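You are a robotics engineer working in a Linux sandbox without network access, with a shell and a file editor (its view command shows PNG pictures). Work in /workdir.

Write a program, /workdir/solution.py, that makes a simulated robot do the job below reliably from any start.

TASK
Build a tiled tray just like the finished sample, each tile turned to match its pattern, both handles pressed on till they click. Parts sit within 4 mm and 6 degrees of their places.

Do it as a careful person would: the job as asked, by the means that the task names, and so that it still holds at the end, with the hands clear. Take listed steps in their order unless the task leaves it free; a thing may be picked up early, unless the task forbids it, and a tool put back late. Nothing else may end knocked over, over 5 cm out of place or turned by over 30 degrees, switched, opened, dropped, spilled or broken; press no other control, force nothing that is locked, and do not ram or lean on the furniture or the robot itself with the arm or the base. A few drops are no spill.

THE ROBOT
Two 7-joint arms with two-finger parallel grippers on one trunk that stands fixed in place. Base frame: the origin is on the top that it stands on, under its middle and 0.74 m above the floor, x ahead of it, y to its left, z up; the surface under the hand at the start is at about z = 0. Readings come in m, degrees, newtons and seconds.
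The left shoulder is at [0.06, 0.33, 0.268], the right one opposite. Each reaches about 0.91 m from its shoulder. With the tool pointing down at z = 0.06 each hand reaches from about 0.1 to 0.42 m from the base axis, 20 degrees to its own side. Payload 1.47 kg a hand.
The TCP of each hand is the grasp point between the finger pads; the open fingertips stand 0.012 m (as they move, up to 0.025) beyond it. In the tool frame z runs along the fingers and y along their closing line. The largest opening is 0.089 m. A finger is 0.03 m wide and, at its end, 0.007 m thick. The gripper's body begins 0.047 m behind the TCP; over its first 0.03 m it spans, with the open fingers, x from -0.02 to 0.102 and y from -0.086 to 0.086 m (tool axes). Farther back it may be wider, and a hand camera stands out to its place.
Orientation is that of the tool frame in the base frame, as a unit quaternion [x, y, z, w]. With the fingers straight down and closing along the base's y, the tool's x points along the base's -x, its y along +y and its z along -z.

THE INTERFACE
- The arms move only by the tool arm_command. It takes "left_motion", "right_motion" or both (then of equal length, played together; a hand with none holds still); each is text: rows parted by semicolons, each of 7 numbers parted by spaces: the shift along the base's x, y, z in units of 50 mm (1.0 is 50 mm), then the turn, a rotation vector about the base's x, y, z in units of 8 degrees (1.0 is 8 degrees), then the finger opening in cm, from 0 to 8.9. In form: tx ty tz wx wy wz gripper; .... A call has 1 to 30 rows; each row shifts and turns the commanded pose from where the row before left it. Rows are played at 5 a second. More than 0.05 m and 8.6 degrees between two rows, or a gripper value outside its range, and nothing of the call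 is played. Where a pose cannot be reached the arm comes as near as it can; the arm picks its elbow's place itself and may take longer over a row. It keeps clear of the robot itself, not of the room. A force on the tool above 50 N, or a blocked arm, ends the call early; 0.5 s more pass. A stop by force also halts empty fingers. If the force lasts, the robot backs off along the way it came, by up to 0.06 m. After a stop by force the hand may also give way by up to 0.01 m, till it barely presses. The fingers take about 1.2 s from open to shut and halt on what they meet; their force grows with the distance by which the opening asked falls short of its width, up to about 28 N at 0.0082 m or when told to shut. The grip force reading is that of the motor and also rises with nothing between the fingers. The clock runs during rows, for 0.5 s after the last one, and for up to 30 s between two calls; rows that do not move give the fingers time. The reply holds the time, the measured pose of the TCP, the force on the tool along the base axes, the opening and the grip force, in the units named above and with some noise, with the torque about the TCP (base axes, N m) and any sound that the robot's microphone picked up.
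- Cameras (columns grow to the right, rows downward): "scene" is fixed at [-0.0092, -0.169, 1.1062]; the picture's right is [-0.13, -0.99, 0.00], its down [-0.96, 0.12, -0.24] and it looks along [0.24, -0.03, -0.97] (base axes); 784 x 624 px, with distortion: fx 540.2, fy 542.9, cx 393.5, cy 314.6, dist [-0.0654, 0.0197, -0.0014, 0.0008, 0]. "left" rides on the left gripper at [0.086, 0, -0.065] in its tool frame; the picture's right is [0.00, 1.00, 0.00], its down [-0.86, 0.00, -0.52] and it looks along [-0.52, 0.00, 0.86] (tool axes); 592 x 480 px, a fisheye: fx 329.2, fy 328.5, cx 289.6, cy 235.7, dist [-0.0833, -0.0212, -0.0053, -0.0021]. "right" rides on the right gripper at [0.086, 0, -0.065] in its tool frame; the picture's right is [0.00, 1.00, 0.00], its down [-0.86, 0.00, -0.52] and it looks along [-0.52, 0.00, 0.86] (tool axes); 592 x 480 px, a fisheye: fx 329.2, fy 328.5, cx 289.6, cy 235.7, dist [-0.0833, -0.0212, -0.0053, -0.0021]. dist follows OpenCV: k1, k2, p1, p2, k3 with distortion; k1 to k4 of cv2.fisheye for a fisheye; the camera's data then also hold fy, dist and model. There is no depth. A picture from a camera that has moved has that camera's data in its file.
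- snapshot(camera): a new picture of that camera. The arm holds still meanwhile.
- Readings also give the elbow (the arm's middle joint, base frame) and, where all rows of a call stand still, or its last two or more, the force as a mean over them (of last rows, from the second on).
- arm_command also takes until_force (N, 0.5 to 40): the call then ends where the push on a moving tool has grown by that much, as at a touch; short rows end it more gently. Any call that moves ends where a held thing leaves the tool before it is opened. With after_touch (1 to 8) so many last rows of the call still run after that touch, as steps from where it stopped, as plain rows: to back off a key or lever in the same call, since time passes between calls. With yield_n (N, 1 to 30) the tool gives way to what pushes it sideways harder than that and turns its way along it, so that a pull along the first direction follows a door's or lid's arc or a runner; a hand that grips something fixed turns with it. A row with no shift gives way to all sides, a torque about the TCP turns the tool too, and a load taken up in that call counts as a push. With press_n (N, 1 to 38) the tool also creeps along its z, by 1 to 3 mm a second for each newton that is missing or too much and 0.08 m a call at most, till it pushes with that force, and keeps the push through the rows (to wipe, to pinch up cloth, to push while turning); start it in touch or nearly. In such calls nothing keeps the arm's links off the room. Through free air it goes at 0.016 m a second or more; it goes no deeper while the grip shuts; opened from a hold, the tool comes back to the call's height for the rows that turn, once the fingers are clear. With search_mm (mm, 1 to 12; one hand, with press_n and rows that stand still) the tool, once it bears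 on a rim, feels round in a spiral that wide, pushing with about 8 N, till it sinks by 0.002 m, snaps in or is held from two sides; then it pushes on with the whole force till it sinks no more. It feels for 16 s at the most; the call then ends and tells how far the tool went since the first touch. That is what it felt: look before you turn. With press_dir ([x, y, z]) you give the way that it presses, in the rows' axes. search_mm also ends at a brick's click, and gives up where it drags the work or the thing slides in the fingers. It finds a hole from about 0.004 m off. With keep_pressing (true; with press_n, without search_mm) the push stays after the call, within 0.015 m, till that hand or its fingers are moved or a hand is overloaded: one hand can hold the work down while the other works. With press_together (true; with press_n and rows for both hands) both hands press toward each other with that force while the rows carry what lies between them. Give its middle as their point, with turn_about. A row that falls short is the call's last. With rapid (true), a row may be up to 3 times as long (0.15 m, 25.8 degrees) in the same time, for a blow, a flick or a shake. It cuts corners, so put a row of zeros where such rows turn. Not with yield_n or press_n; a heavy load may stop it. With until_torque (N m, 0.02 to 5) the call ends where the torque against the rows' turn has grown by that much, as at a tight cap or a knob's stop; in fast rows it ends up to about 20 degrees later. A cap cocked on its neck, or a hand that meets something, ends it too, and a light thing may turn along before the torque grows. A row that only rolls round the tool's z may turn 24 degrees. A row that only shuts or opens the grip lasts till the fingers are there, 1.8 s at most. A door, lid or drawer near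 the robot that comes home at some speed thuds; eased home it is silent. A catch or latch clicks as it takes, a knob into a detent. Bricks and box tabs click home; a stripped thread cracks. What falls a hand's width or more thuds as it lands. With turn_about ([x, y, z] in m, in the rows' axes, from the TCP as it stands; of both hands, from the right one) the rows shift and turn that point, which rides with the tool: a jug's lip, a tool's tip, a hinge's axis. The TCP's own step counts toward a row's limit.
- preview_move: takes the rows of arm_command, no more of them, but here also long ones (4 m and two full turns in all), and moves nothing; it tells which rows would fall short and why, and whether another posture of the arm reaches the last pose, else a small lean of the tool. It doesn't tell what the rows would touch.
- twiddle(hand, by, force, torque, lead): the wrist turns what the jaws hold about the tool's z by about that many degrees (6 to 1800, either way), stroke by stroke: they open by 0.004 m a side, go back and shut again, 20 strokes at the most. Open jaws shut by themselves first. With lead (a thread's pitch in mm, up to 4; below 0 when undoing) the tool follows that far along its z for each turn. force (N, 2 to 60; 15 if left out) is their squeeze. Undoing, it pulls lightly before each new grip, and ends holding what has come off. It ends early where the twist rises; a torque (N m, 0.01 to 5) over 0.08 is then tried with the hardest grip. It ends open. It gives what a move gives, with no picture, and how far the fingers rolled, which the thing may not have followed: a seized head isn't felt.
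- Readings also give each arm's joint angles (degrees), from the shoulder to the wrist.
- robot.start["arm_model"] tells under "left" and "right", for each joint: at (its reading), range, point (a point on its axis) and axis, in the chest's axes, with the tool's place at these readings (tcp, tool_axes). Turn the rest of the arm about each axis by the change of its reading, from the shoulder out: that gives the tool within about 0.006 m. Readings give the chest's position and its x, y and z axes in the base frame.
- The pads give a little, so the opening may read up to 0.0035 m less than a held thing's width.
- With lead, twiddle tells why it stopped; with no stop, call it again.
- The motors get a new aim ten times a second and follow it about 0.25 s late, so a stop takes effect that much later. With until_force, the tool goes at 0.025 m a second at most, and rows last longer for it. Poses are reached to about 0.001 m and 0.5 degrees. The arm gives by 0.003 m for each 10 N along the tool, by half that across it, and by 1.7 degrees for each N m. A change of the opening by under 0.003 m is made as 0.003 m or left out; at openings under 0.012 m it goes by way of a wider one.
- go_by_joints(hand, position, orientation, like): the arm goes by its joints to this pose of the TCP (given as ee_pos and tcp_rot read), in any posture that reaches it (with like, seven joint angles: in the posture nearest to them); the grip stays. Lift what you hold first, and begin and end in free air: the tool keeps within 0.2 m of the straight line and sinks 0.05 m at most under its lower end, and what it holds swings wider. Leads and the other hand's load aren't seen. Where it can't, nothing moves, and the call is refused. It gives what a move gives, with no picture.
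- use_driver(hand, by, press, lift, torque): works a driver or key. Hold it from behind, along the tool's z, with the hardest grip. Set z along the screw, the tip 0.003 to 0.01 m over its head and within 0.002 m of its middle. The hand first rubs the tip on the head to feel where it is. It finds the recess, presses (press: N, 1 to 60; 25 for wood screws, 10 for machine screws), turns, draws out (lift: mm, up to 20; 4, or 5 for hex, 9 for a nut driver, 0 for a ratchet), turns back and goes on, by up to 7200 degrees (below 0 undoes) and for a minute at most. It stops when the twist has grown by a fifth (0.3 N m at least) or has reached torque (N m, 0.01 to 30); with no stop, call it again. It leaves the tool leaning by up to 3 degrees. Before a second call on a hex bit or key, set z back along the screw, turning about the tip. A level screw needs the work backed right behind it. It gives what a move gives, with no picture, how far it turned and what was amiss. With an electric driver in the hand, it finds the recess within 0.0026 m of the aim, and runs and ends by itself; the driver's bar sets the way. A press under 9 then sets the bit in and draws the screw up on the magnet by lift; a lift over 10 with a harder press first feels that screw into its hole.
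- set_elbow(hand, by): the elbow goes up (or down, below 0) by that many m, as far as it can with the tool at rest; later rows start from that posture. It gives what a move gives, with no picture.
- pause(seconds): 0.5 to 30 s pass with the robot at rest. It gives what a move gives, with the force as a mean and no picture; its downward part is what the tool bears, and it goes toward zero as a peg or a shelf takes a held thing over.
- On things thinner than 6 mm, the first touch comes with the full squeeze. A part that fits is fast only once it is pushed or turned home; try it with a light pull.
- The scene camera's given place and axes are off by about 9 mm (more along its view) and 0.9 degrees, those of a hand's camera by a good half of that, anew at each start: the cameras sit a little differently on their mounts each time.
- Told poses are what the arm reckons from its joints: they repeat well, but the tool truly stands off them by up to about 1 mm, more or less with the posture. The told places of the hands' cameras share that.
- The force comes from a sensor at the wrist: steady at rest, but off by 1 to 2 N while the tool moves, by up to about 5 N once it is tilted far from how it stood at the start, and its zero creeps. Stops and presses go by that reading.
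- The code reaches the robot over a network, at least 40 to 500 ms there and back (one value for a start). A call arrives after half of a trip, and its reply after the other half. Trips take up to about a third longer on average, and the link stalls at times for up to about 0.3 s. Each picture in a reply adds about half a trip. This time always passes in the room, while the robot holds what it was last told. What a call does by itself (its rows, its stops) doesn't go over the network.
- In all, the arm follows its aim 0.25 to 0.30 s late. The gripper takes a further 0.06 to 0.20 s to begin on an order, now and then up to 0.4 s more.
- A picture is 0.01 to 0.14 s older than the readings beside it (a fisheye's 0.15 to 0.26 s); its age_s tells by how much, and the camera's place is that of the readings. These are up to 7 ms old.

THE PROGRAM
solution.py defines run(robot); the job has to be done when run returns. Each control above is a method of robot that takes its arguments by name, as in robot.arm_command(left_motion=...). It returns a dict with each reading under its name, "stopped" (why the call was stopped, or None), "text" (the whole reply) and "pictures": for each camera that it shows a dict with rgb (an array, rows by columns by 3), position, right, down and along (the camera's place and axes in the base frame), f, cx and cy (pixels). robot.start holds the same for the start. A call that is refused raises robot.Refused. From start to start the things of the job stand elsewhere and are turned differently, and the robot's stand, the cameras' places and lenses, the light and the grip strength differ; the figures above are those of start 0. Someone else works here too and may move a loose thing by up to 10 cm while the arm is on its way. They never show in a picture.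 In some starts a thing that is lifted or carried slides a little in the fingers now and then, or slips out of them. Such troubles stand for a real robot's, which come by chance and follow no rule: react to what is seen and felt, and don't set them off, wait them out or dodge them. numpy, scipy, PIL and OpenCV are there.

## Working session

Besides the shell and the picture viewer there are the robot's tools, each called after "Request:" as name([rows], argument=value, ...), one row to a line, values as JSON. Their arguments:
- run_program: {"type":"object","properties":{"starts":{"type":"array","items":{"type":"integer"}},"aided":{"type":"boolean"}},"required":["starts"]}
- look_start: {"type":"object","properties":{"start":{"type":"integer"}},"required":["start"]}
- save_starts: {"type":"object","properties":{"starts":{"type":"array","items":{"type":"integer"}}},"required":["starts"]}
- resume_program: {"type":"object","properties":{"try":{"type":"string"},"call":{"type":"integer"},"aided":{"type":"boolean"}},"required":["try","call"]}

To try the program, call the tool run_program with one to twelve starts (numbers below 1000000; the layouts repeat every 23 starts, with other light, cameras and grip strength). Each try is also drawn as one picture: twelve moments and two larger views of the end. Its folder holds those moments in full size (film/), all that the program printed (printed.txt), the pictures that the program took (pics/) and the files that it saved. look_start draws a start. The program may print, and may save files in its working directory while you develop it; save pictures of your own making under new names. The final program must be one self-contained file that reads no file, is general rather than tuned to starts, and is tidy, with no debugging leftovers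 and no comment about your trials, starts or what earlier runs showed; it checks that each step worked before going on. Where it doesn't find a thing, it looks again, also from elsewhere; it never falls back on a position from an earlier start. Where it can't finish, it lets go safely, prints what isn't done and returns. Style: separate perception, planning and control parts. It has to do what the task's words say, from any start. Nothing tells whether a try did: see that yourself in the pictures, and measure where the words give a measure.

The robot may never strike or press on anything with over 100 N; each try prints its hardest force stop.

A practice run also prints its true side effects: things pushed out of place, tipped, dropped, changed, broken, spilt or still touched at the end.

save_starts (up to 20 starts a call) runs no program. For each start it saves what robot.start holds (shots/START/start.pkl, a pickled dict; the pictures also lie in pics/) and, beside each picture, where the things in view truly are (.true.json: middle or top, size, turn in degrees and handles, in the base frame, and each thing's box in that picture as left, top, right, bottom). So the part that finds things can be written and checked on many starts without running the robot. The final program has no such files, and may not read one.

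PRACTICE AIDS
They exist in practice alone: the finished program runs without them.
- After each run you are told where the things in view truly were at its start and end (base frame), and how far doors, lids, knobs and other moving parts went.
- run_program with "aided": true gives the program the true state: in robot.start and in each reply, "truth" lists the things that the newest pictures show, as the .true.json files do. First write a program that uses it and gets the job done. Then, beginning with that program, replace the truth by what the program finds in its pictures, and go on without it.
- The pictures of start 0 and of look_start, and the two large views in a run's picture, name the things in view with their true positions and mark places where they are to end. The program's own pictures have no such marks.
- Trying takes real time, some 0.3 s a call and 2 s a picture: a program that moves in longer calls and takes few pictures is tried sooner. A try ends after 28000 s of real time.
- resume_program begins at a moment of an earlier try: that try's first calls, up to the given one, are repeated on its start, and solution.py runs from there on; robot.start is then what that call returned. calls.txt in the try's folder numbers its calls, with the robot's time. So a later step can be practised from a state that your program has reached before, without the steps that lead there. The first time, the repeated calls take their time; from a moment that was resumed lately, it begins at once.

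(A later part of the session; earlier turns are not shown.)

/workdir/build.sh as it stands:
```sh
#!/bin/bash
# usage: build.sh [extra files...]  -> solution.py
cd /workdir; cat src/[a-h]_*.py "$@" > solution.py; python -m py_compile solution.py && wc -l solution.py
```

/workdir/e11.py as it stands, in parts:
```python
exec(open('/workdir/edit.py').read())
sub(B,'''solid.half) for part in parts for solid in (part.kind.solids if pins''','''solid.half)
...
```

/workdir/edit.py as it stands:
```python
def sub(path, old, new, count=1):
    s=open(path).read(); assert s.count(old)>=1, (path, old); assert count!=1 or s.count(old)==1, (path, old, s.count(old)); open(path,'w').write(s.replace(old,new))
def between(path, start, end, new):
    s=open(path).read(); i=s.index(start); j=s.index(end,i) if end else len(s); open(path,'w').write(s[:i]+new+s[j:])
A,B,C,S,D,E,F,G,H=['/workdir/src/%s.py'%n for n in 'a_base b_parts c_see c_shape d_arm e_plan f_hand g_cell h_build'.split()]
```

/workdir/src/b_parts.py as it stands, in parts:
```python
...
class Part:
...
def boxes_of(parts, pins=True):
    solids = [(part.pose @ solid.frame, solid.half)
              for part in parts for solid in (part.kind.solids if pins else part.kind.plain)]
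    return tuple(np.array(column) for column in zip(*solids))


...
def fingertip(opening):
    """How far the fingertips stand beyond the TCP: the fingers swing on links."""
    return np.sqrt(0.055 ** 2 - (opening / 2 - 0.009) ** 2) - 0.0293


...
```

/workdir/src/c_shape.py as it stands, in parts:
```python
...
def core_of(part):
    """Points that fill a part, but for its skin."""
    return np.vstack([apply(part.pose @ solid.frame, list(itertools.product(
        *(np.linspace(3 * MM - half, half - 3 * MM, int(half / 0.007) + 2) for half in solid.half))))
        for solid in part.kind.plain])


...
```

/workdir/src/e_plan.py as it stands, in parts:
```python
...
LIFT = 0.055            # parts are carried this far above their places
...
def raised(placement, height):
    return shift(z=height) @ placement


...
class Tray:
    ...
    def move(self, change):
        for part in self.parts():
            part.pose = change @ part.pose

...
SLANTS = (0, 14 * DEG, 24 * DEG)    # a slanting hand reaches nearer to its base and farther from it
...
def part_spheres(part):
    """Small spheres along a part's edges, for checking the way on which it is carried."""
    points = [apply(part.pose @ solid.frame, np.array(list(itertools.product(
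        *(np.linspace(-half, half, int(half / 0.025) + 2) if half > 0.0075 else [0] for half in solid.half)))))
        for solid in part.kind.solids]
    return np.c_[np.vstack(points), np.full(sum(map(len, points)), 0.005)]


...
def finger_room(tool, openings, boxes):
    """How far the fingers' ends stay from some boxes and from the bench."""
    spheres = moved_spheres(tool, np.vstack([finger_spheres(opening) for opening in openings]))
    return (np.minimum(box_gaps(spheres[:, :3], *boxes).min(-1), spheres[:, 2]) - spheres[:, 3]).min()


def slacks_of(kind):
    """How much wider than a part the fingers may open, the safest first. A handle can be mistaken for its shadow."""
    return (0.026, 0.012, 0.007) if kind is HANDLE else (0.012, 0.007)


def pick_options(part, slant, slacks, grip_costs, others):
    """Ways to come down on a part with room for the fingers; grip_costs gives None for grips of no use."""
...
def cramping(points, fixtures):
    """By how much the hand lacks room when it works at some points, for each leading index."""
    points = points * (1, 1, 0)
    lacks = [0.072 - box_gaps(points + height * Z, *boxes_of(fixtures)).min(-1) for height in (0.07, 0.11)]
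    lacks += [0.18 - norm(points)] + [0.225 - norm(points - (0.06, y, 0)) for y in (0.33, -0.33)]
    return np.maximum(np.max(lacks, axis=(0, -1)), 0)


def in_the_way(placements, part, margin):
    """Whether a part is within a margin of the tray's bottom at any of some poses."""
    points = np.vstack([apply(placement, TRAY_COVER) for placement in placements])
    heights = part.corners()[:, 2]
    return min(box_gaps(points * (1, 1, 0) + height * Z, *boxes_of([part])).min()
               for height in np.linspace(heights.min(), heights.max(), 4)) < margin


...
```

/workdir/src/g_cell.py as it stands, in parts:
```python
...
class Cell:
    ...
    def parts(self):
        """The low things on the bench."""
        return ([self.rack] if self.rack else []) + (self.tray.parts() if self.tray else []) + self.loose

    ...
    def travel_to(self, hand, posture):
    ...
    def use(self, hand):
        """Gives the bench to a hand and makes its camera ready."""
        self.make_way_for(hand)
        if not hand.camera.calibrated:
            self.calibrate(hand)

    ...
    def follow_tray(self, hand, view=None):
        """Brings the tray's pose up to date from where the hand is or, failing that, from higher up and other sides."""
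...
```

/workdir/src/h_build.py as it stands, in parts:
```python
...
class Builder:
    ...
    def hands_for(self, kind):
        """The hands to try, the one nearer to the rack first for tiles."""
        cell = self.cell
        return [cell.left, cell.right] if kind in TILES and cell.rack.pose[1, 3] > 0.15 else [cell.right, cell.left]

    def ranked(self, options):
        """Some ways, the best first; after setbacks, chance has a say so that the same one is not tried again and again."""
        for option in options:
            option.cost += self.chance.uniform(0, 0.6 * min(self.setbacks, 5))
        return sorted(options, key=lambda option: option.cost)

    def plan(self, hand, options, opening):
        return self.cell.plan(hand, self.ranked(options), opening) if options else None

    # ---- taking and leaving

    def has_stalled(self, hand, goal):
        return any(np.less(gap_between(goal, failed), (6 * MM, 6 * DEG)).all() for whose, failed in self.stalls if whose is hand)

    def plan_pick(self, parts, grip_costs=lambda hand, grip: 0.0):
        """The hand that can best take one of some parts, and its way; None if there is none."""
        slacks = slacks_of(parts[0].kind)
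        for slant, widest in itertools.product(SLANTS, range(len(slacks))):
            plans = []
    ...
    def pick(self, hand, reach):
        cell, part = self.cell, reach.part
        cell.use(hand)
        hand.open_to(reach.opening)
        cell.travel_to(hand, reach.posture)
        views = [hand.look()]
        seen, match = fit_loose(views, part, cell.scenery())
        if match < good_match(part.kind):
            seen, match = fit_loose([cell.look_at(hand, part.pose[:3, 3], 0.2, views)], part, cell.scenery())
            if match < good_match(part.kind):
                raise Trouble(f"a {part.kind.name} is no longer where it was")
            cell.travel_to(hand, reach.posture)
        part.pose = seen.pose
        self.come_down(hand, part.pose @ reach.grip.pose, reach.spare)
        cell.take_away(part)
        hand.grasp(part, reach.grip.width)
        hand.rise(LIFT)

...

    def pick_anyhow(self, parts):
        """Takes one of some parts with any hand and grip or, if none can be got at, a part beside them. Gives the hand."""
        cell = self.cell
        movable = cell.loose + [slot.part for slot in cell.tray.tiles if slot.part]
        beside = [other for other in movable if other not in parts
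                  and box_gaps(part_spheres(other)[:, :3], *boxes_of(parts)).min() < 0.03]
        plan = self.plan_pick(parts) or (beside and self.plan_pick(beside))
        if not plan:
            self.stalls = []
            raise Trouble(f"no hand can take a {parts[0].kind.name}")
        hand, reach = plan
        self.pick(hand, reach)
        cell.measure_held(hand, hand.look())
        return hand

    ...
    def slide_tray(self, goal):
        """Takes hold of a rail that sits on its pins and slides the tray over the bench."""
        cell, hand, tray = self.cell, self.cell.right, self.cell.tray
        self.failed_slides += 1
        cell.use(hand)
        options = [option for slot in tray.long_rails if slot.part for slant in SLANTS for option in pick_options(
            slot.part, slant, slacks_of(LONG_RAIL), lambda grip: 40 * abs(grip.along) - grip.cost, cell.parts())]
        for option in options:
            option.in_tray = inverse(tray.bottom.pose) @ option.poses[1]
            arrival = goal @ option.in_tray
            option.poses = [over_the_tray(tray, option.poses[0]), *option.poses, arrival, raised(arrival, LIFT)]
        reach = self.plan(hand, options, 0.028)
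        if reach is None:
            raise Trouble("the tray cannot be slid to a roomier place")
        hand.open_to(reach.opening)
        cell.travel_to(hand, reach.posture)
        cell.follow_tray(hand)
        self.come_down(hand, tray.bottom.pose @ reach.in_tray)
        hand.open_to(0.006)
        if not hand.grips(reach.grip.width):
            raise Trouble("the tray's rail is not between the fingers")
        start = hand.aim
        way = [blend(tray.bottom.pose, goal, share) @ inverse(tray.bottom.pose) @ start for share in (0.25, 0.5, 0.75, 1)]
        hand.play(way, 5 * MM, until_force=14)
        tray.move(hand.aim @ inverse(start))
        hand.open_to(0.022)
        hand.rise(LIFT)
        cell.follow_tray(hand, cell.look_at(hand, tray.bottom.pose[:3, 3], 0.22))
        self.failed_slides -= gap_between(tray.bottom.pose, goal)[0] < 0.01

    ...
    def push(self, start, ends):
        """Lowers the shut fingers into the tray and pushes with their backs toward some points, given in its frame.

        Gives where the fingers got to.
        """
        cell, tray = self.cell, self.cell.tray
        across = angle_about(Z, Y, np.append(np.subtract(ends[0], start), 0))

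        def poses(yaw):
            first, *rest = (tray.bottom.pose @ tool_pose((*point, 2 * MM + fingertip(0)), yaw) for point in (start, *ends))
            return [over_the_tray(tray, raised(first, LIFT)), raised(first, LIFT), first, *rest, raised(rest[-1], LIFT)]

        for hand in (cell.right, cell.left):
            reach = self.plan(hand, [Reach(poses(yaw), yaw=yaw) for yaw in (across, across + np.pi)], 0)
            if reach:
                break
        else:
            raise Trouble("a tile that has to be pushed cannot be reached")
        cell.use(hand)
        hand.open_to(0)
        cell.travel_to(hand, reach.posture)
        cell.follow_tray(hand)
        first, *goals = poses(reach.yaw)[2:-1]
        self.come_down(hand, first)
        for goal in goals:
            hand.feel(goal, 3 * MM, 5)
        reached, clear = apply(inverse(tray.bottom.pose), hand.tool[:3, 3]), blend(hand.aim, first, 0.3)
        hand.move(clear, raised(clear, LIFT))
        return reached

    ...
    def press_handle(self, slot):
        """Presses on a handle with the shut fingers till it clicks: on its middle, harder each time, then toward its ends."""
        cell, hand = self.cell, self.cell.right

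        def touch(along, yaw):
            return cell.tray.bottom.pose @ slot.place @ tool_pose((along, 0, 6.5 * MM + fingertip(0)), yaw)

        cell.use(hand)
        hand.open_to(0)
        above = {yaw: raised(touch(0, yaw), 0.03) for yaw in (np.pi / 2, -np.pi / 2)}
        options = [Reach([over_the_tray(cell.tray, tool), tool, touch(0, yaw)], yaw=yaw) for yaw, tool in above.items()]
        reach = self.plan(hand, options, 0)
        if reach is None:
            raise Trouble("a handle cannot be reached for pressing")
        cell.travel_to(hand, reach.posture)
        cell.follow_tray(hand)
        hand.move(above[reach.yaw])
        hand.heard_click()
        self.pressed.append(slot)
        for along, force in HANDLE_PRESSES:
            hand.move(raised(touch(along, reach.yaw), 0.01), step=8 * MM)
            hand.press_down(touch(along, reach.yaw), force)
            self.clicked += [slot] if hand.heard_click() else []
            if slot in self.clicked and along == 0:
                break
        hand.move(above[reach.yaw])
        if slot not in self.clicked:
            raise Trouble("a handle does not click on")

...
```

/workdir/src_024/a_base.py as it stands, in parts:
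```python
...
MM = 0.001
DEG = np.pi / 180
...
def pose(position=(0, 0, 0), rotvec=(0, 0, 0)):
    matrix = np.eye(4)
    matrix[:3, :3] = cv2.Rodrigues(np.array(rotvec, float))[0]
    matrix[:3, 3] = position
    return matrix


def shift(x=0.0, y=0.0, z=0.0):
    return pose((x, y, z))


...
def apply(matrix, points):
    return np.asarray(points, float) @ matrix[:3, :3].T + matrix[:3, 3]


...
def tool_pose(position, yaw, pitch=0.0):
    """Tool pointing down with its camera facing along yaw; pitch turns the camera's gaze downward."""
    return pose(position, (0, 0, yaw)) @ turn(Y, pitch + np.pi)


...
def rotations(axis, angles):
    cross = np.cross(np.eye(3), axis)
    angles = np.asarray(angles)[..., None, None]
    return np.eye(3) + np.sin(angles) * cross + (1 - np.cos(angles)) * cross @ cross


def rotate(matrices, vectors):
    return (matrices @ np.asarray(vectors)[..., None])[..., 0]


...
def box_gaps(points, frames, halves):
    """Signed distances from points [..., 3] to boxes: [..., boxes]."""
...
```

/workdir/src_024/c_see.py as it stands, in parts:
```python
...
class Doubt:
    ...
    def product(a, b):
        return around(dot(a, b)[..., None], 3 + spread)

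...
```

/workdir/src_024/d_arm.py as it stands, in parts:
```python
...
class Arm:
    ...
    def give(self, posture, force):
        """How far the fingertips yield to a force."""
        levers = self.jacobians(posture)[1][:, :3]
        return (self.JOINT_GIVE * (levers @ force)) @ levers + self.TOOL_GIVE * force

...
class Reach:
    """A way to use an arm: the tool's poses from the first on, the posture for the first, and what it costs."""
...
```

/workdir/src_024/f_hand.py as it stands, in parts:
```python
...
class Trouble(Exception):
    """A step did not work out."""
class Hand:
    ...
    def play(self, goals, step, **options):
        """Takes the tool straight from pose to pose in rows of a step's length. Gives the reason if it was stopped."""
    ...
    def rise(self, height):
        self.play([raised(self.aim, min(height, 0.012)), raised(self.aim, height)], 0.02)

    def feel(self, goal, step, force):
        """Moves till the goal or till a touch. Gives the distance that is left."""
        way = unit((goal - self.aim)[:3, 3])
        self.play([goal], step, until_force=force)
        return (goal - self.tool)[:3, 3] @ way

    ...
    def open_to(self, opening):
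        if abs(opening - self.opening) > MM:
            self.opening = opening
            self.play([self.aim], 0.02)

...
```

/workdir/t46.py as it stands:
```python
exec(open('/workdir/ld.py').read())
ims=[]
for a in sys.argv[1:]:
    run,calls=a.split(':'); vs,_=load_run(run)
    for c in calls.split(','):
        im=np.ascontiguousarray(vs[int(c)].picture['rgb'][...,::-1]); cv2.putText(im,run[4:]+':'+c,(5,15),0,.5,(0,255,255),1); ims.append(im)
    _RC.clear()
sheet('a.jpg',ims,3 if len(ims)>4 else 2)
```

```bash
cd /workdir; python press.py 024 | cut -c1-150; sed -n '/#392 /,/#430 /p' runs/024_start74/trace.txt | grep -v "snap" | sed 's/ q\[[^]]*\]//' | cut -c1-150; python t46.py 024_start74:408,410
```

```text
024:70 r0.47 a  3: [30 r18 -1.2,0.4 CLICK]
024:70 r0.25 a  5: [30 r18 -0.9,0.2 CLICK]
024:71 r0.48 a  3: [30 r18 -0.0,-0.1 CLICK]
024:71 r0.26 a  5: [30 r19 0.3,0.4 CLICK]
024:72 r0.48 a 20: [30 r17 -0.5,-1.7 CLICK]
024:72 r0.29 a 35: [30 r19 -1.8,-1.4 CLICK]
024:76 r0.55 a  6: [30 r18 -1.3,0.7 CLICK]
024:76 r0.34 a 10: [30 r20 -0.5,-0.1 CLICK]
024:78 r0.50 a 18: [30 r18 -0.3,-1.3 CLICK]
024:78 r0.29 a 31: [30 r20 -1.2,-0.4 CLICK]
024:79 r0.33 a 66: [30 r20 0.3,2.5 CLICK]
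024:79 r0.31 a 74: [30 r19 -0.1,1.7 CLICK]
024:81 r0.47 a  5: [30 r17 -1.7,0.4 CLICK]
024:81 r0.26 a  9: [30 r18 0.2,-0.2 CLICK]
024:82 r0.34 a 62: [30 r20 -1.1,-1.1 CLICK]
024:82 r0.30 a 79: [30 r21 0.5,-1.1 CLICK]
024:83 r0.37 a 55: [30 r19 -0.2,-0.8 CLICK]
024:83 r0.30 a 89: [30 r18 0.2,-1.2 CLICK]
024:86 r0.35 a 58: [30 r20 -0.5,-1.3 CLICK]
024:86 r0.30 a 84: [30 r19 -0.4,-1.3 CLICK]
024:87 r0.31 a 88: [30 r19 0.8,-1.0 CLICK]
024:87 r0.37 a 55: [30 r20 1.2,-1.3 CLICK]
   #392 t824 arm r p[ 312.3 -111.3   34.3] F[0.2, 0.0, -0.5] w50.0/25   
   #393 t825 arm r p[ 312.5 -111.2   34.4] F[0.2, 0.0, -0.1] w56.0/0   
   #394 t827 arm r p[ 311.8 -111.3   88.9] F[0.0, -0.2, -0.2] w56.0/0   
   #395 t828 arm r p[ 313.4 -129.6   86.5] F[0.2, -0.1, -0.2] w56.0/0   
       fit_outlines <fit_tray m1.00 moved [-0.09  0.1  -0.38] 0.07
       fit_part <part_in m0.97 moved [-0.3   0.03 -0.19] [-0.4  -0.08  0.04]
FILL border tile [-25.25 -51.2 ] cpu 182
PICK right border tile [462.29  46.41  16.3 ] y-89.04 t0.1 cost 0.9 tilt 0 roll 0 along 0 open 62
   #397 t830 arm r p[ 313.2 -129.6   87. ] F[-0.1, 0.1, -0.1] w62.0/0   
   #398 t833 go_ r p[462.3  46.8  86.7] F[-0.1, -0.5, -0.4] w62.0/0 offlike 2  
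       fit_loose <pick m0.98 border tile [462.54  47.15  16.98] y-89.18 t0.1 moved [0.25 0.75 0.69]
   #400 t835 arm r p[463.1  47.2  55.2] F[0.1, 0.0, 0.0] w62.0/0   
   #401 t837 arm r p[463.1  47.   33. ] F[0.3, -0.3, -0.3] w62.0/0 {'until_force': 3}  
       feel <come_down [ 0.55 -0.17  0.2 ] [ 0.13  0.06 -0.01]
   #402 t838 arm r p[463.1  46.9  33. ] F[0.2, -0.3, 0.1] w50.0/25   
   #403 t840 arm r p[462.2  47.3  87.7] F[0.1, 0.0, -0.3] w50.0/25   
MOUNT 
   #404 t842 go_ r p[ 321.7 -165.6   91.7] F[0.2, -0.3, -0.3] w40.0/0 offlike 4 stopped (right hand): the held thing left the tool; the commanded pose
>>> Setback: a border tile is not in the right hand
RECOVER 
   #405 t844 arm r p[ 322.  -165.3   91.9] F[0.2, -0.2, -0.3] w44.0/0   
   #406 t845 arm r p[ 322.4 -165.3  106.1] F[0.4, -0.4, -0.4] w44.0/0   
   #407 t847 arm r p[ 322.5 -165.2  106.2] F[0.4, -0.3, -0.4] w88.8/0   
   #408 t849 go_ r p[ 354.3 -203.9  141.7] F[0.0, -0.1, -0.3] w88.8/0 offlike 1  
   #410 t852 go_ r p[ 359.7 -206.   141.5] F[0.3, -0.1, -0.1] w88.8/0 offlike 2  
   #412 t855 go_ r p[268.8  44.2 255.9] F[0.2, -0.1, -0.2] w88.8/0 offlike 3  
   #414 t858 go_ r p[402.4  38.2 257.2] F[0.4, -0.3, -0.2] w88.8/0 offlike 8  
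   #416 t860 go_ r p[ 208.6 -174.5  254.9] F[0.4, 0.1, -0.1] w88.8/0 offlike 4  
   #418 t862 go_ r p[ 396.8 -243.   256.8] F[0.6, -0.1, -0.3] w88.8/0 offlike 1  
   #420 t865 go_ r p[ 427.4 -478.2  256.3] F[0.4, -0.5, -0.2] w88.8/0 offlike 2  
   #422 t868 go_ r p[ 419.7 -612.8  253.7] F[0.5, -0.1, -0.2] w88.8/0 offlike 1  
   #424 t872 go_ r p[ 196.7 -656.4  254.2] F[0.3, -0.4, -0.2] w88.8/0 offlike 0  
   #426 t874 go_ r p[ 244.5 -419.9  254. ] F[0.1, -0.3, -0.3] w88.8/0 offlike 1  
       fit_outlines <fit_tray m0.97 moved [-0.41 -0.34 -0.38] 0.12
       take_stock <g missing []
          rack [ 0.   45.71  0.  ] y0.00 t0.0
          tray bottom [ 364.56 -206.98    7.62] y-89.42 t0.0
          long rail [ 448.9  -206.08   17.6 ] y-89.50 t0.1
          long rail [ 280.03 -207.82   17.62] y-89.46 t0.0
          corner tile [ 413.12 -112.2    17.29] y0.28 t0.1
          border tile [ 415.92 -174.17   16.46] y0.49 t0.0
          border tile [ 416.55 -238.     16.34] y0.54 t0.1
          corner tile [ 417.1  -302.66   16.25] y-89.40 t0.1
          corner tile [ 312.09 -110.96   16.3 ] y90.46 t0.1
          loose short rail [ 395.2  -552.23    9.52] y0.23 t0.0
          loose short rail [ 459.97 -505.64    9.41] y5.45 t0.0
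          loose handle [ 291.15 -621.84    5.97] y154.38 t95.0
          loose handle [ 158.09 -714.      5.69] y-21.88 t95.0
          loose border tile [ 318.51 -168.33   16.31] y-166.69 t0.1
          loose border tile [370.19 134.62  16.7 ] y-0.70 t0.0
          loose border tile [200.48  47.81  16.93] y86.08 t0.0
          loose border tile [208.38 133.1   16.94] y-1.62 t0.0
          loose flower tile [285.11 -39.09  15.35] y-0.31 t0.0
          loose flower tile [369.82  41.86  16.44] y3.85 t0.0
          loose corner tile [455.19 134.6   16.31] y88.08 t0.1
SHIFT_ASIDE 
>>> Setback: no hand can take a border tile
RECOVER 
   #428 t893 go_ r p[ 361.  -196.3  140.7] F[0.3, -0.3, -0.2] w88.8/0 offlike 1  
   #430 t896 go_ r p[ 346.6 -188.8  140.8] F[0.4, -0.1, -0.1] w88.8/0 offlike 1  Traceback (most recent call last):
  File "/workdir/t46.py", line 6, in <module>
    im=np.ascontiguousarray(vs[int(c)].picture['rgb'][...,::-1]); cv2.putText(im,run[4:]+':'+c,(5,15),0,.5,(0,255,255),1); ims.append(im)
                            ~~^^^^^^^^
KeyError: 408
```

View /workdir/runs/024_start74/film.png

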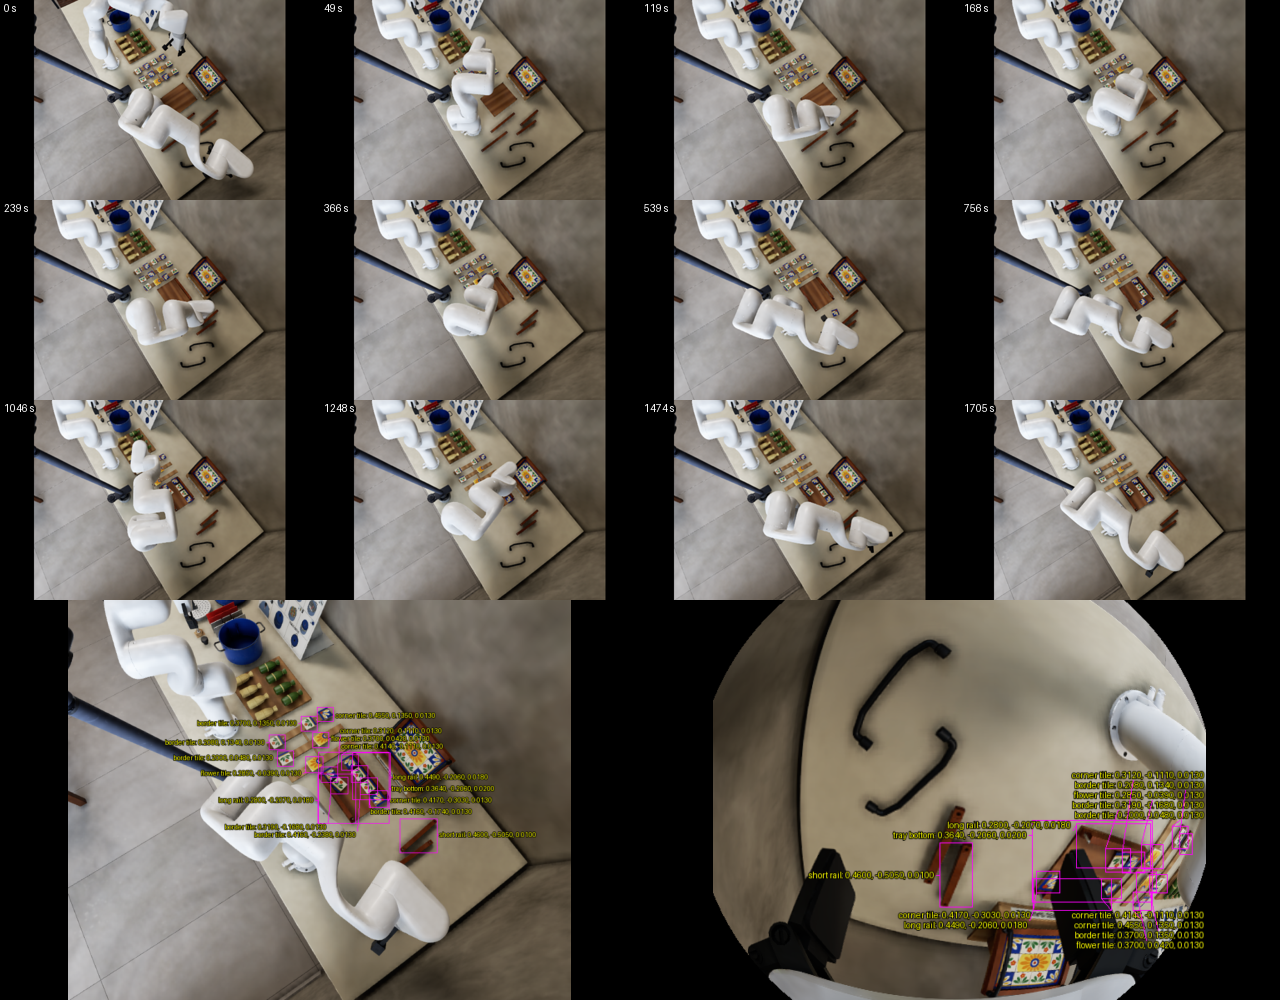

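```bash
cd /workdir; grep -l "no hand can take" runs/*/printed.txt; cat flipdev.py; cat > e12.py <<'E'
exec(open('/workdir/edit.py').read())
sub(E,'''def in_the_way(placements''','''def freeing_shifts(part, others, fixtures, area):
    """Shifts over free ground after which a part has room for the fingers, with their costs; the best first."""
    boxes, core, found = boxes_of(others + fixtures), core_of(part), []
    least_gap = min(box_gaps(core, *boxes).min(), 2.5 * MM) - 0.5 * MM
    for way in rotate(rotations(Z, np.arange(0, 360, 15) * DEG), X):
        for length in np.array([4, 8, 12, 16, 20, 26, 32, 40, 50]) * MM:
            moved = Part(part.kind, shift(*length * way) @ part.pose)
            middle = moved.pose[:3, 3]
            if box_gaps(core + length * way, *boxes).min() < least_gap or np.min((middle[:2] - area) * [[1], [-1]]) < 0.03:
                break
            costs = [pick.cost for pick in pick_options(moved, 0, slacks_of(part.kind), lambda grip: 0.0, others)]
            found += [(min(costs) + 20 * length + 100 * cramping(middle[None], fixtures), length * way)] if costs else []
    return sorted(found, key=lambda entry: entry[0])


def drag_options(part, others, fixtures, area):
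    """Ways to draw a part to a freer place, with the shut fingertips on its top."""
    others, options = [other for other in others if other is not part], []
    top = np.append(part.pose[:2, 3], apply(part.pose, part.kind.plain[0].corners)[:, 2].max())
    for (cost, step), yaw, pitch in itertools.product(
            freeing_shifts(part, others, fixtures, area)[:5], np.arange(8) * np.pi / 4, np.union1d(SLANTS, np.negative(SLANTS))):
        start = tool_pose(top + 0.015 * abs(np.sin(pitch)) * Z, yaw, pitch) @ shift(z=-fingertip(0))
        end = shift(*step) @ start
        if min(finger_room(tool, (0,), boxes_of(others)) for tool in (start, end)) > 0:
            options.append(Reach([raised(start, LIFT), start, end], cost + 8 * abs(pitch), part=part, step=step))
    return options


def in_the_way(placements''')
sub(H,'''    # ---- taking and leaving
''','''    def ready_fingertips(self, hands, options, complaint):
        """Brings the first of some hands that has a way for its shut fingers to the start of that way. Gives both."""
        for hand in hands:
            reach = self.plan(hand, options, 0)
            if reach:
                self.cell.use(hand)
                hand.open_to(0)
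                self.cell.travel_to(hand, reach.posture)
                return hand, reach
        raise Trouble(complaint)

    # ---- taking and leaving
''')
between(H,'''    def pick_anyhow(self''','''        self.pick(hand, reach)
        cell.measure_held''','''    def drag_free(self, parts):
        """Draws one of some parts that no hand can grip to where one can."""
        cell, kind = self.cell, parts[0].kind
        options = [option for part in parts for option in drag_options(part, cell.parts(), cell.fixtures, cell.area)]
        hand, reach = self.ready_fingertips(self.hands_for(kind), options, f"no hand can get at a {kind.name}")
        hand.move(raised(reach.poses[1], 0.012))
        if hand.feel(raised(reach.poses[1], -0.008), 1.5 * MM, 3) < MM:
            raise Trouble(f"a {kind.name} is not under the fingertips")
        bearing = shift(*-hand.arm.give(hand.posture, 6 * Z)) @ hand.aim
        hand.play([bearing, shift(*reach.step) @ bearing], 2 * MM)
        hand.rise(LIFT)
        reach.part.pose = shift(*reach.step) @ reach.part.pose

    def pick_anyhow(self, parts):
        """Takes one of some parts with any hand and grip or, if none can be got at, a part beside them. Gives the hand."""
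        cell = self.cell
        movable = cell.loose + [slot.part for slot in cell.tray.tiles if slot.part]
        beside = [other for other in movable if other not in parts
                  and box_gaps(part_spheres(other)[:, :3], *boxes_of(parts)).min() < 0.03]
        plan = self.plan_pick(parts) or (beside and self.plan_pick(beside))
        if not plan:
            self.stalls = []
            self.drag_free(parts)
            plan = self.plan_pick(parts)
        if not plan:
            raise Trouble(f"no hand can take a {parts[0].kind.name}")
        hand, reach = plan
''')
between(H,'''        for hand in (cell.right, cell.left):
            reach = self.plan(hand, [Reach(poses(yaw)''','''        cell.follow_tray(hand)
        first, *goals''','''        options = [Reach(poses(yaw), yaw=yaw) for yaw in (across, across + np.pi)]
        hand, reach = self.ready_fingertips((cell.right, cell.left), options, "a tile that has to be pushed cannot be reached")
''')
sub(H,'''        cell, hand = self.cell, self.cell.right

        def touch(''','''        cell = self.cell

        def touch(''')
sub(H,'''        cell.use(hand)
        hand.open_to(0)
        above =''','''        above =''')
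between(H,'''        reach = self.plan(hand, options, 0)
        if reach is None:
            raise Trouble("a handle cannot''','''        cell.follow_tray(hand)
        hand.move(above''','''        hand, reach = self.ready_fingertips((cell.right, cell.left), options, "a handle cannot be reached for pressing")
''')
E
python e12.py; ./build.sh dev.py; cat mockflip.py
```

```text
runs/016_start14/printed.txt
runs/016_start17/printed.txt
runs/016_start42/printed.txt
runs/016_start45/printed.txt
runs/018_start27/printed.txt
runs/020_start51/printed.txt
runs/024_start74/printed.txt

_advance, _flipped = Builder.advance, []
def _adv(s):
    c = s.cell
    if len(_flipped) < 1 and all(slot.part for slot in c.tray.long_rails):
        _flipped.append(1)
        hand = s.pick_anyhow(c.loose_of(*TILES))
        hand.held = Part(UPTURNED, hand.held.pose @ shift(z=-.0045))
        s.pass_on(hand, [family[0] for family in grips_of(UPTURNED, 0) if family[0].roll])
        s.set_down(c.other(hand), hand)
        raise Trouble("TEST: a tile was laid face down")
    return _advance(s)
Builder.advance = _adv
2602 solution.py
src=open('/workdir/mock.py').read().replace("if __name__=='__main__':","if False:")
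exec(src)
for n in map(int,sys.argv[1:]):
    M=Mock(n); c=M.cell=Cell(M); c.world=WORLDS[n]; t=time.time(); b=Builder(c); b.recover()
    for k in (0,5):
        tile=c.loose_of(*TILES)[k]; c.take_away(tile); up=Part(UPTURNED,tile.pose@shift(z=-.0045)); c.loose.append(up)
        try: b.turn_face_up([up]); M.out.append(show(c.loose[-1]))
        except Trouble as e: M.out.append('!!%s'%e); break
    print(n,'ry %.2f'%c.rack.pose[1,3],' '.join(M.out),'high %.2f'%M.high,'%.0fs'%(time.time()-t),flush=True)
```

```bash
cd /workdir && ls && wc -l src/*.py && cat build.sh && cat dev.py
```

```text
__pycache__
build.sh
cal4.pkl
cam0.py
cams.pkl
dev.py
e1.py
e10.py
e11.py
e12.py
e2.py
e3.py
e4.py
e5.py
e6.py
e7.py
e8.py
e9.py
edit.py
exp1.py
exp2.py
flipdev.py
held
hl.py
k0.py
k1.py
k2.py
lay.py
ld.py
m2.py
m3.py
mkworld.py
mock.py
mockflip.py
mont.py
montage.py
newtile.py
o1.txt
o2.txt
pics
pins.py
pp.pkl
press.py
proto.py
replay.py
runs
sample.pkl
shots
sol_016.py
sol_018.py
sol_019.py
sol_021.py
sol_023.py
solution.py
src
src_008
src_009
src_014
src_016
src_018
src_019
src_020
src_021
src_023
src_024
start0
t1.py
t10.py
t11.py
t12.py
t13.py
t14.py
t15.py
t16.py
t17.py
t18.py
t19.py
t2.py
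t20.py
t21.py
t22.py
t23.py
t24.py
t25.py
t26.py
t27.py
t28.py
t29.py
t29b.py
t3.py
t30.py
t31.py
t32.py
t33.py
t34.py
t35.py
t36.py
t37.py
t38.py
t39.py
t4.py
t40.py
t41.py
t42.py
t43.py
t44.py
t45.py
t46.py
t47.py
t48.py
t49.py
t5.py
t50.py
t51.py
t52.py
t53.py
t54.py
t55.py
t56.py
t57.py
t58.py
t59.py
t6.py
t60.py
t61.py
t62.py
t63.py
t64.py
t65.py
t66.py
t67.py
t68.py
t69.py
t7.py
t70.py
t71.py
t72.py
t73.py
t74.py
t75.py
t76.py
t77.py
t78.py
t79.py
t8.py
t80.py
t81.py
t82.py
t83.py
t84.py
t85.py
t86.py
t87.py
t88.py
t89.py
t90.py
t91.py
t92.py
t93.py
t94.py
tb.sh
trf.sh
view
worlds.pkl
x1.py
x2.py
x3.py
x4.py
x5.py
x6.py
x7.py
x8.py
xlib.py
   194 src/a_base.py
   135 src/b_parts.py
   237 src/c_see.py
   261 src/c_shape.py
   302 src/d_arm.py
   393 src/e_plan.py
   153 src/f_hand.py
   269 src/g_cell.py
   573 src/h_build.py
  2517 total
#!/bin/bash
# usage: build.sh [extra files...]  -> solution.py
cd /workdir; cat src/[a-h]_*.py "$@" > solution.py; python -m py_compile solution.py && wc -l solution.py

# ---- development wrapper ----
import pickle, time, traceback, sys, builtins
np.set_printoptions(precision=2, suppress=True, linewidth=170)
_LOG = []; MAX_CALLS = 1500
def note(*a): _LOG.append(' '.join(str(x) for x in a))
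def print(*a):
    if a and not isinstance(a[-1], Trouble) and isinstance(a[-1], Exception): a = a + (traceback.format_exc(),)
    note('>>>', *a); builtins.print('#%d' % (len(_REC.log) - 1), *a)
def _show(p): return '%s %s y%.2f t%.1f' % (p.kind.name, p.pose[:3, 3] * 1000, yaw_of(p.pose) / DEG, tilt_of(p.pose) / DEG)
class Recorder:
    def __init__(s, robot):
        s.robot, s.start, s.Refused, s.log, s.pics = robot, robot.start, robot.Refused, [], 0
        s.keep('start', {}, robot.start)
    def keep(s, name, kw, r):
        if not isinstance(r, str):
            r = dict(r); r['pictures'] = {c: {k: v for k, v in p.items() if k != 'rgb'} for c, p in (r.get('pictures') or {}).items()}
        s.log.append((name, kw, r))
    def __getattr__(s, name):
        def call(**kw):
            if len(s.log) > MAX_CALLS: raise KeyboardInterrupt
            try: r = getattr(s.robot, name)(**kw)
            except s.Refused as e:
                s.keep(name, kw, str(e)); note('   #%d %s REFUSED %s' % (len(s.log) - 1, name, e), np.round(kw.get('like', 0))); raise
            s.keep(name, kw, r)
            h = kw.get('hand') or ('left' if 'left_motion' in kw else 'right')
            if name != 'snapshot':
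                q = np.array(r[h + '_joint angles'])
                more = (' offlike %.0f' % abs(q - kw['like']).max()) if 'like' in kw else ' ' + str({k: v for k, v in kw.items() if 'motion' not in k} or '')
                extra = {k: v for k, v in r.items() if not k.startswith(('left', 'right', 'chest', 'stopped', 'hardest', 'stops so')) and k not in ('t', 'text', 'pictures', 'truth')}
                note('   #%d t%.0f %s %s p%s q%s F%s w%.1f/%.0f%s %s %s' % (len(s.log) - 1, r['t'], name[:3], h[0], (np.array(r[h + '_ee_pos']) * 1000).round(1), q.round().astype(int), r[h + '_contact_force'], r[h + '_gripper_width'] * 1000, r[h + '_gripper_force'], more, (r['stopped'] or '')[:150].replace('the force on the tool changed by as much as was asked; the commanded pose now lies on the row', 'TOUCH|').split('|')[0], extra or ''))
            else: s.pics += 1; note('   #%d snap %d' % (len(s.log) - 1, s.pics))
            return r
        return call
def _trace(owner, name, after=None, before=None):
    f = owner[name] if isinstance(owner, dict) else getattr(owner, name)
    def g(*a, **k):
        caller = sys._getframe(1).f_code.co_name
        if before: note(name.upper(), before(*a, **k))
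        r = f(*a, **k)
        if after:
            t = after(caller, r, *a, **k)
            if t: note('      ', name, '<' + caller, t)
        return r
    owner.__setitem__(name, g) if isinstance(owner, dict) else setattr(owner, name, g)
_G = globals()
_trace(_G, 'fit_part', lambda c, r, v, p, *a: c in ('part_in', 'measure_held') and 'm%.2f moved %s %s' % (r[1], (inverse(v[0].tool) @ r[0].pose - inverse(v[0].tool) @ p.pose)[:3, 3] * 1000, v[0].tool[:3, :3].T @ rotvec_of(r[0].pose @ inverse(p.pose)) / DEG))
_trace(_G, 'fit_loose', lambda c, r, v, p, *a: c in ('pick', 'set_down') and 'm%.2f %s moved %s' % (r[1], _show(r[0]), (r[0].pose - p.pose)[:3, 3] * 1000))
_trace(_G, 'fit_outlines', lambda c, r, v, p, *a: c in ('fit_tray',) and 'm%.2f moved %s %.2f' % (r[1], (r[0] @ p[0].pose - p[0].pose)[:3, 3] * 1000, yaw_of(r[0]) / DEG))
_trace(_G, 'calibrate', lambda c, r, cam, *a: '%s %s %s' % (r, (inverse(NOMINAL_MOUNT) @ cam.mount)[:3, 3] * 1000, rotvec_of(inverse(NOMINAL_MOUNT) @ cam.mount) * 1000))
_trace(Cell, 'take_stock', lambda c, r, s, *a: 'missing %s\n' % r + '\n'.join('          ' + ('loose ' if p in s.loose else '') + _show(p) for p in s.parts()))
_trace(Hand, 'feel', lambda c, r, s, g, *a: '%s %s' % ((s.tool - g)[:3, 3] * 1000, rotvec_of(s.tool @ inverse(g)) / DEG))
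_trace(Pins, 'hole', lambda c, r, s, t, e: '%d %s' % (e, r * 1000))
_trace(PinSearch, 'middle', lambda c, r, s: '%s' % (r * 1000))
_trace(Builder, 'fill', before=lambda s, slot: '%s %s cpu %.0f' % (slot.kind.name, slot.place[:2, 3] * 1000, time.process_time()))
_trace(Builder, 'pick', before=lambda s, h, r: '%s %s cost %.1f tilt %.0f roll %.0f along %.0f open %.0f' % (h.side, _show(r.part), r.cost, tool_tilt(r.poses[0]) / DEG, r.grip.roll / DEG, r.grip.along * 1000, r.opening * 1000))
for _n in ('mount', 'set_down', 'push_row', 'push_apart', 'press_handle', 'recover', 'slide_tray', 'shift_aside', 'pass_on'): _trace(Builder, _n, before=lambda *a: '')
_trace(Builder, 'measure_tiles', lambda c, r, s: '\n' + '\n'.join('        ' + ' '.join('%s%5.1f' % ((s.cell.tray.local(t.part) - t.place)[:2, 3] * 1000, yaw_of(inverse(t.place) @ s.cell.tray.local(t.part)) / DEG) for t in row) for row in s.cell.tray.rows))
_trace(Tray, 'gap_for', lambda c, r, *a: '%.1f' % (r * 1000))
_FITS, _CELLS = [], []
_trace(Cell, '__init__', lambda c, r, s, *a: _CELLS.append(s))
def _pk(ps): return [(p.kind.name, p.pose.copy()) for p in ps]
_look = Hand.look
def _look2(s):
    v = _look(s); v.call = len(_REC.log) - 1; return v
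Hand.look = _look2
def _keep(owner, name, what):
    f = getattr(owner, name)
    def g(s, *a, **k):
        _FITS.append((name, len(_REC.log) - 1, dict(what(s, *a, **k), scenery=_pk(s.scenery()), tray=_pk(s.tray.parts()) if s.tray else None)))
        return f(s, *a, **k)
    setattr(owner, name, g)
_keep(Cell, 'fit_tray', lambda s, views, hand=None: dict(views=[v.call for v in views], held=_pk([hand.held]) if hand and hand.held else []))
_keep(Cell, 'measure_held', lambda s, hand, view: dict(views=[view.call], held=_pk([hand.held]), width=hand.held_width))
_keep(Cell, 'take_stock', lambda s, views, earlier: dict(views=[v.call for v in views]))
_run = run
def run(robot):
    global _REC
    _REC = rec = Recorder(robot); t0 = time.process_time()
    try: _run(rec)
    except BaseException: print(traceback.format_exc()[-600:])
    print('cpu %.0f' % (time.process_time() - t0), 'pics', rec.pics)
    pickle.dump((_FITS, {h.side: (h.camera.mount, h.camera.white) for h in _CELLS[0].hands}), open('fits.pkl', 'wb'))
    if type(robot).__name__ not in ('Replay', 'Mock'):
        pickle.dump(rec.log, open('log.pkl', 'wb')); open('trace.txt', 'w').write('\n'.join(_LOG) + '\n')
```

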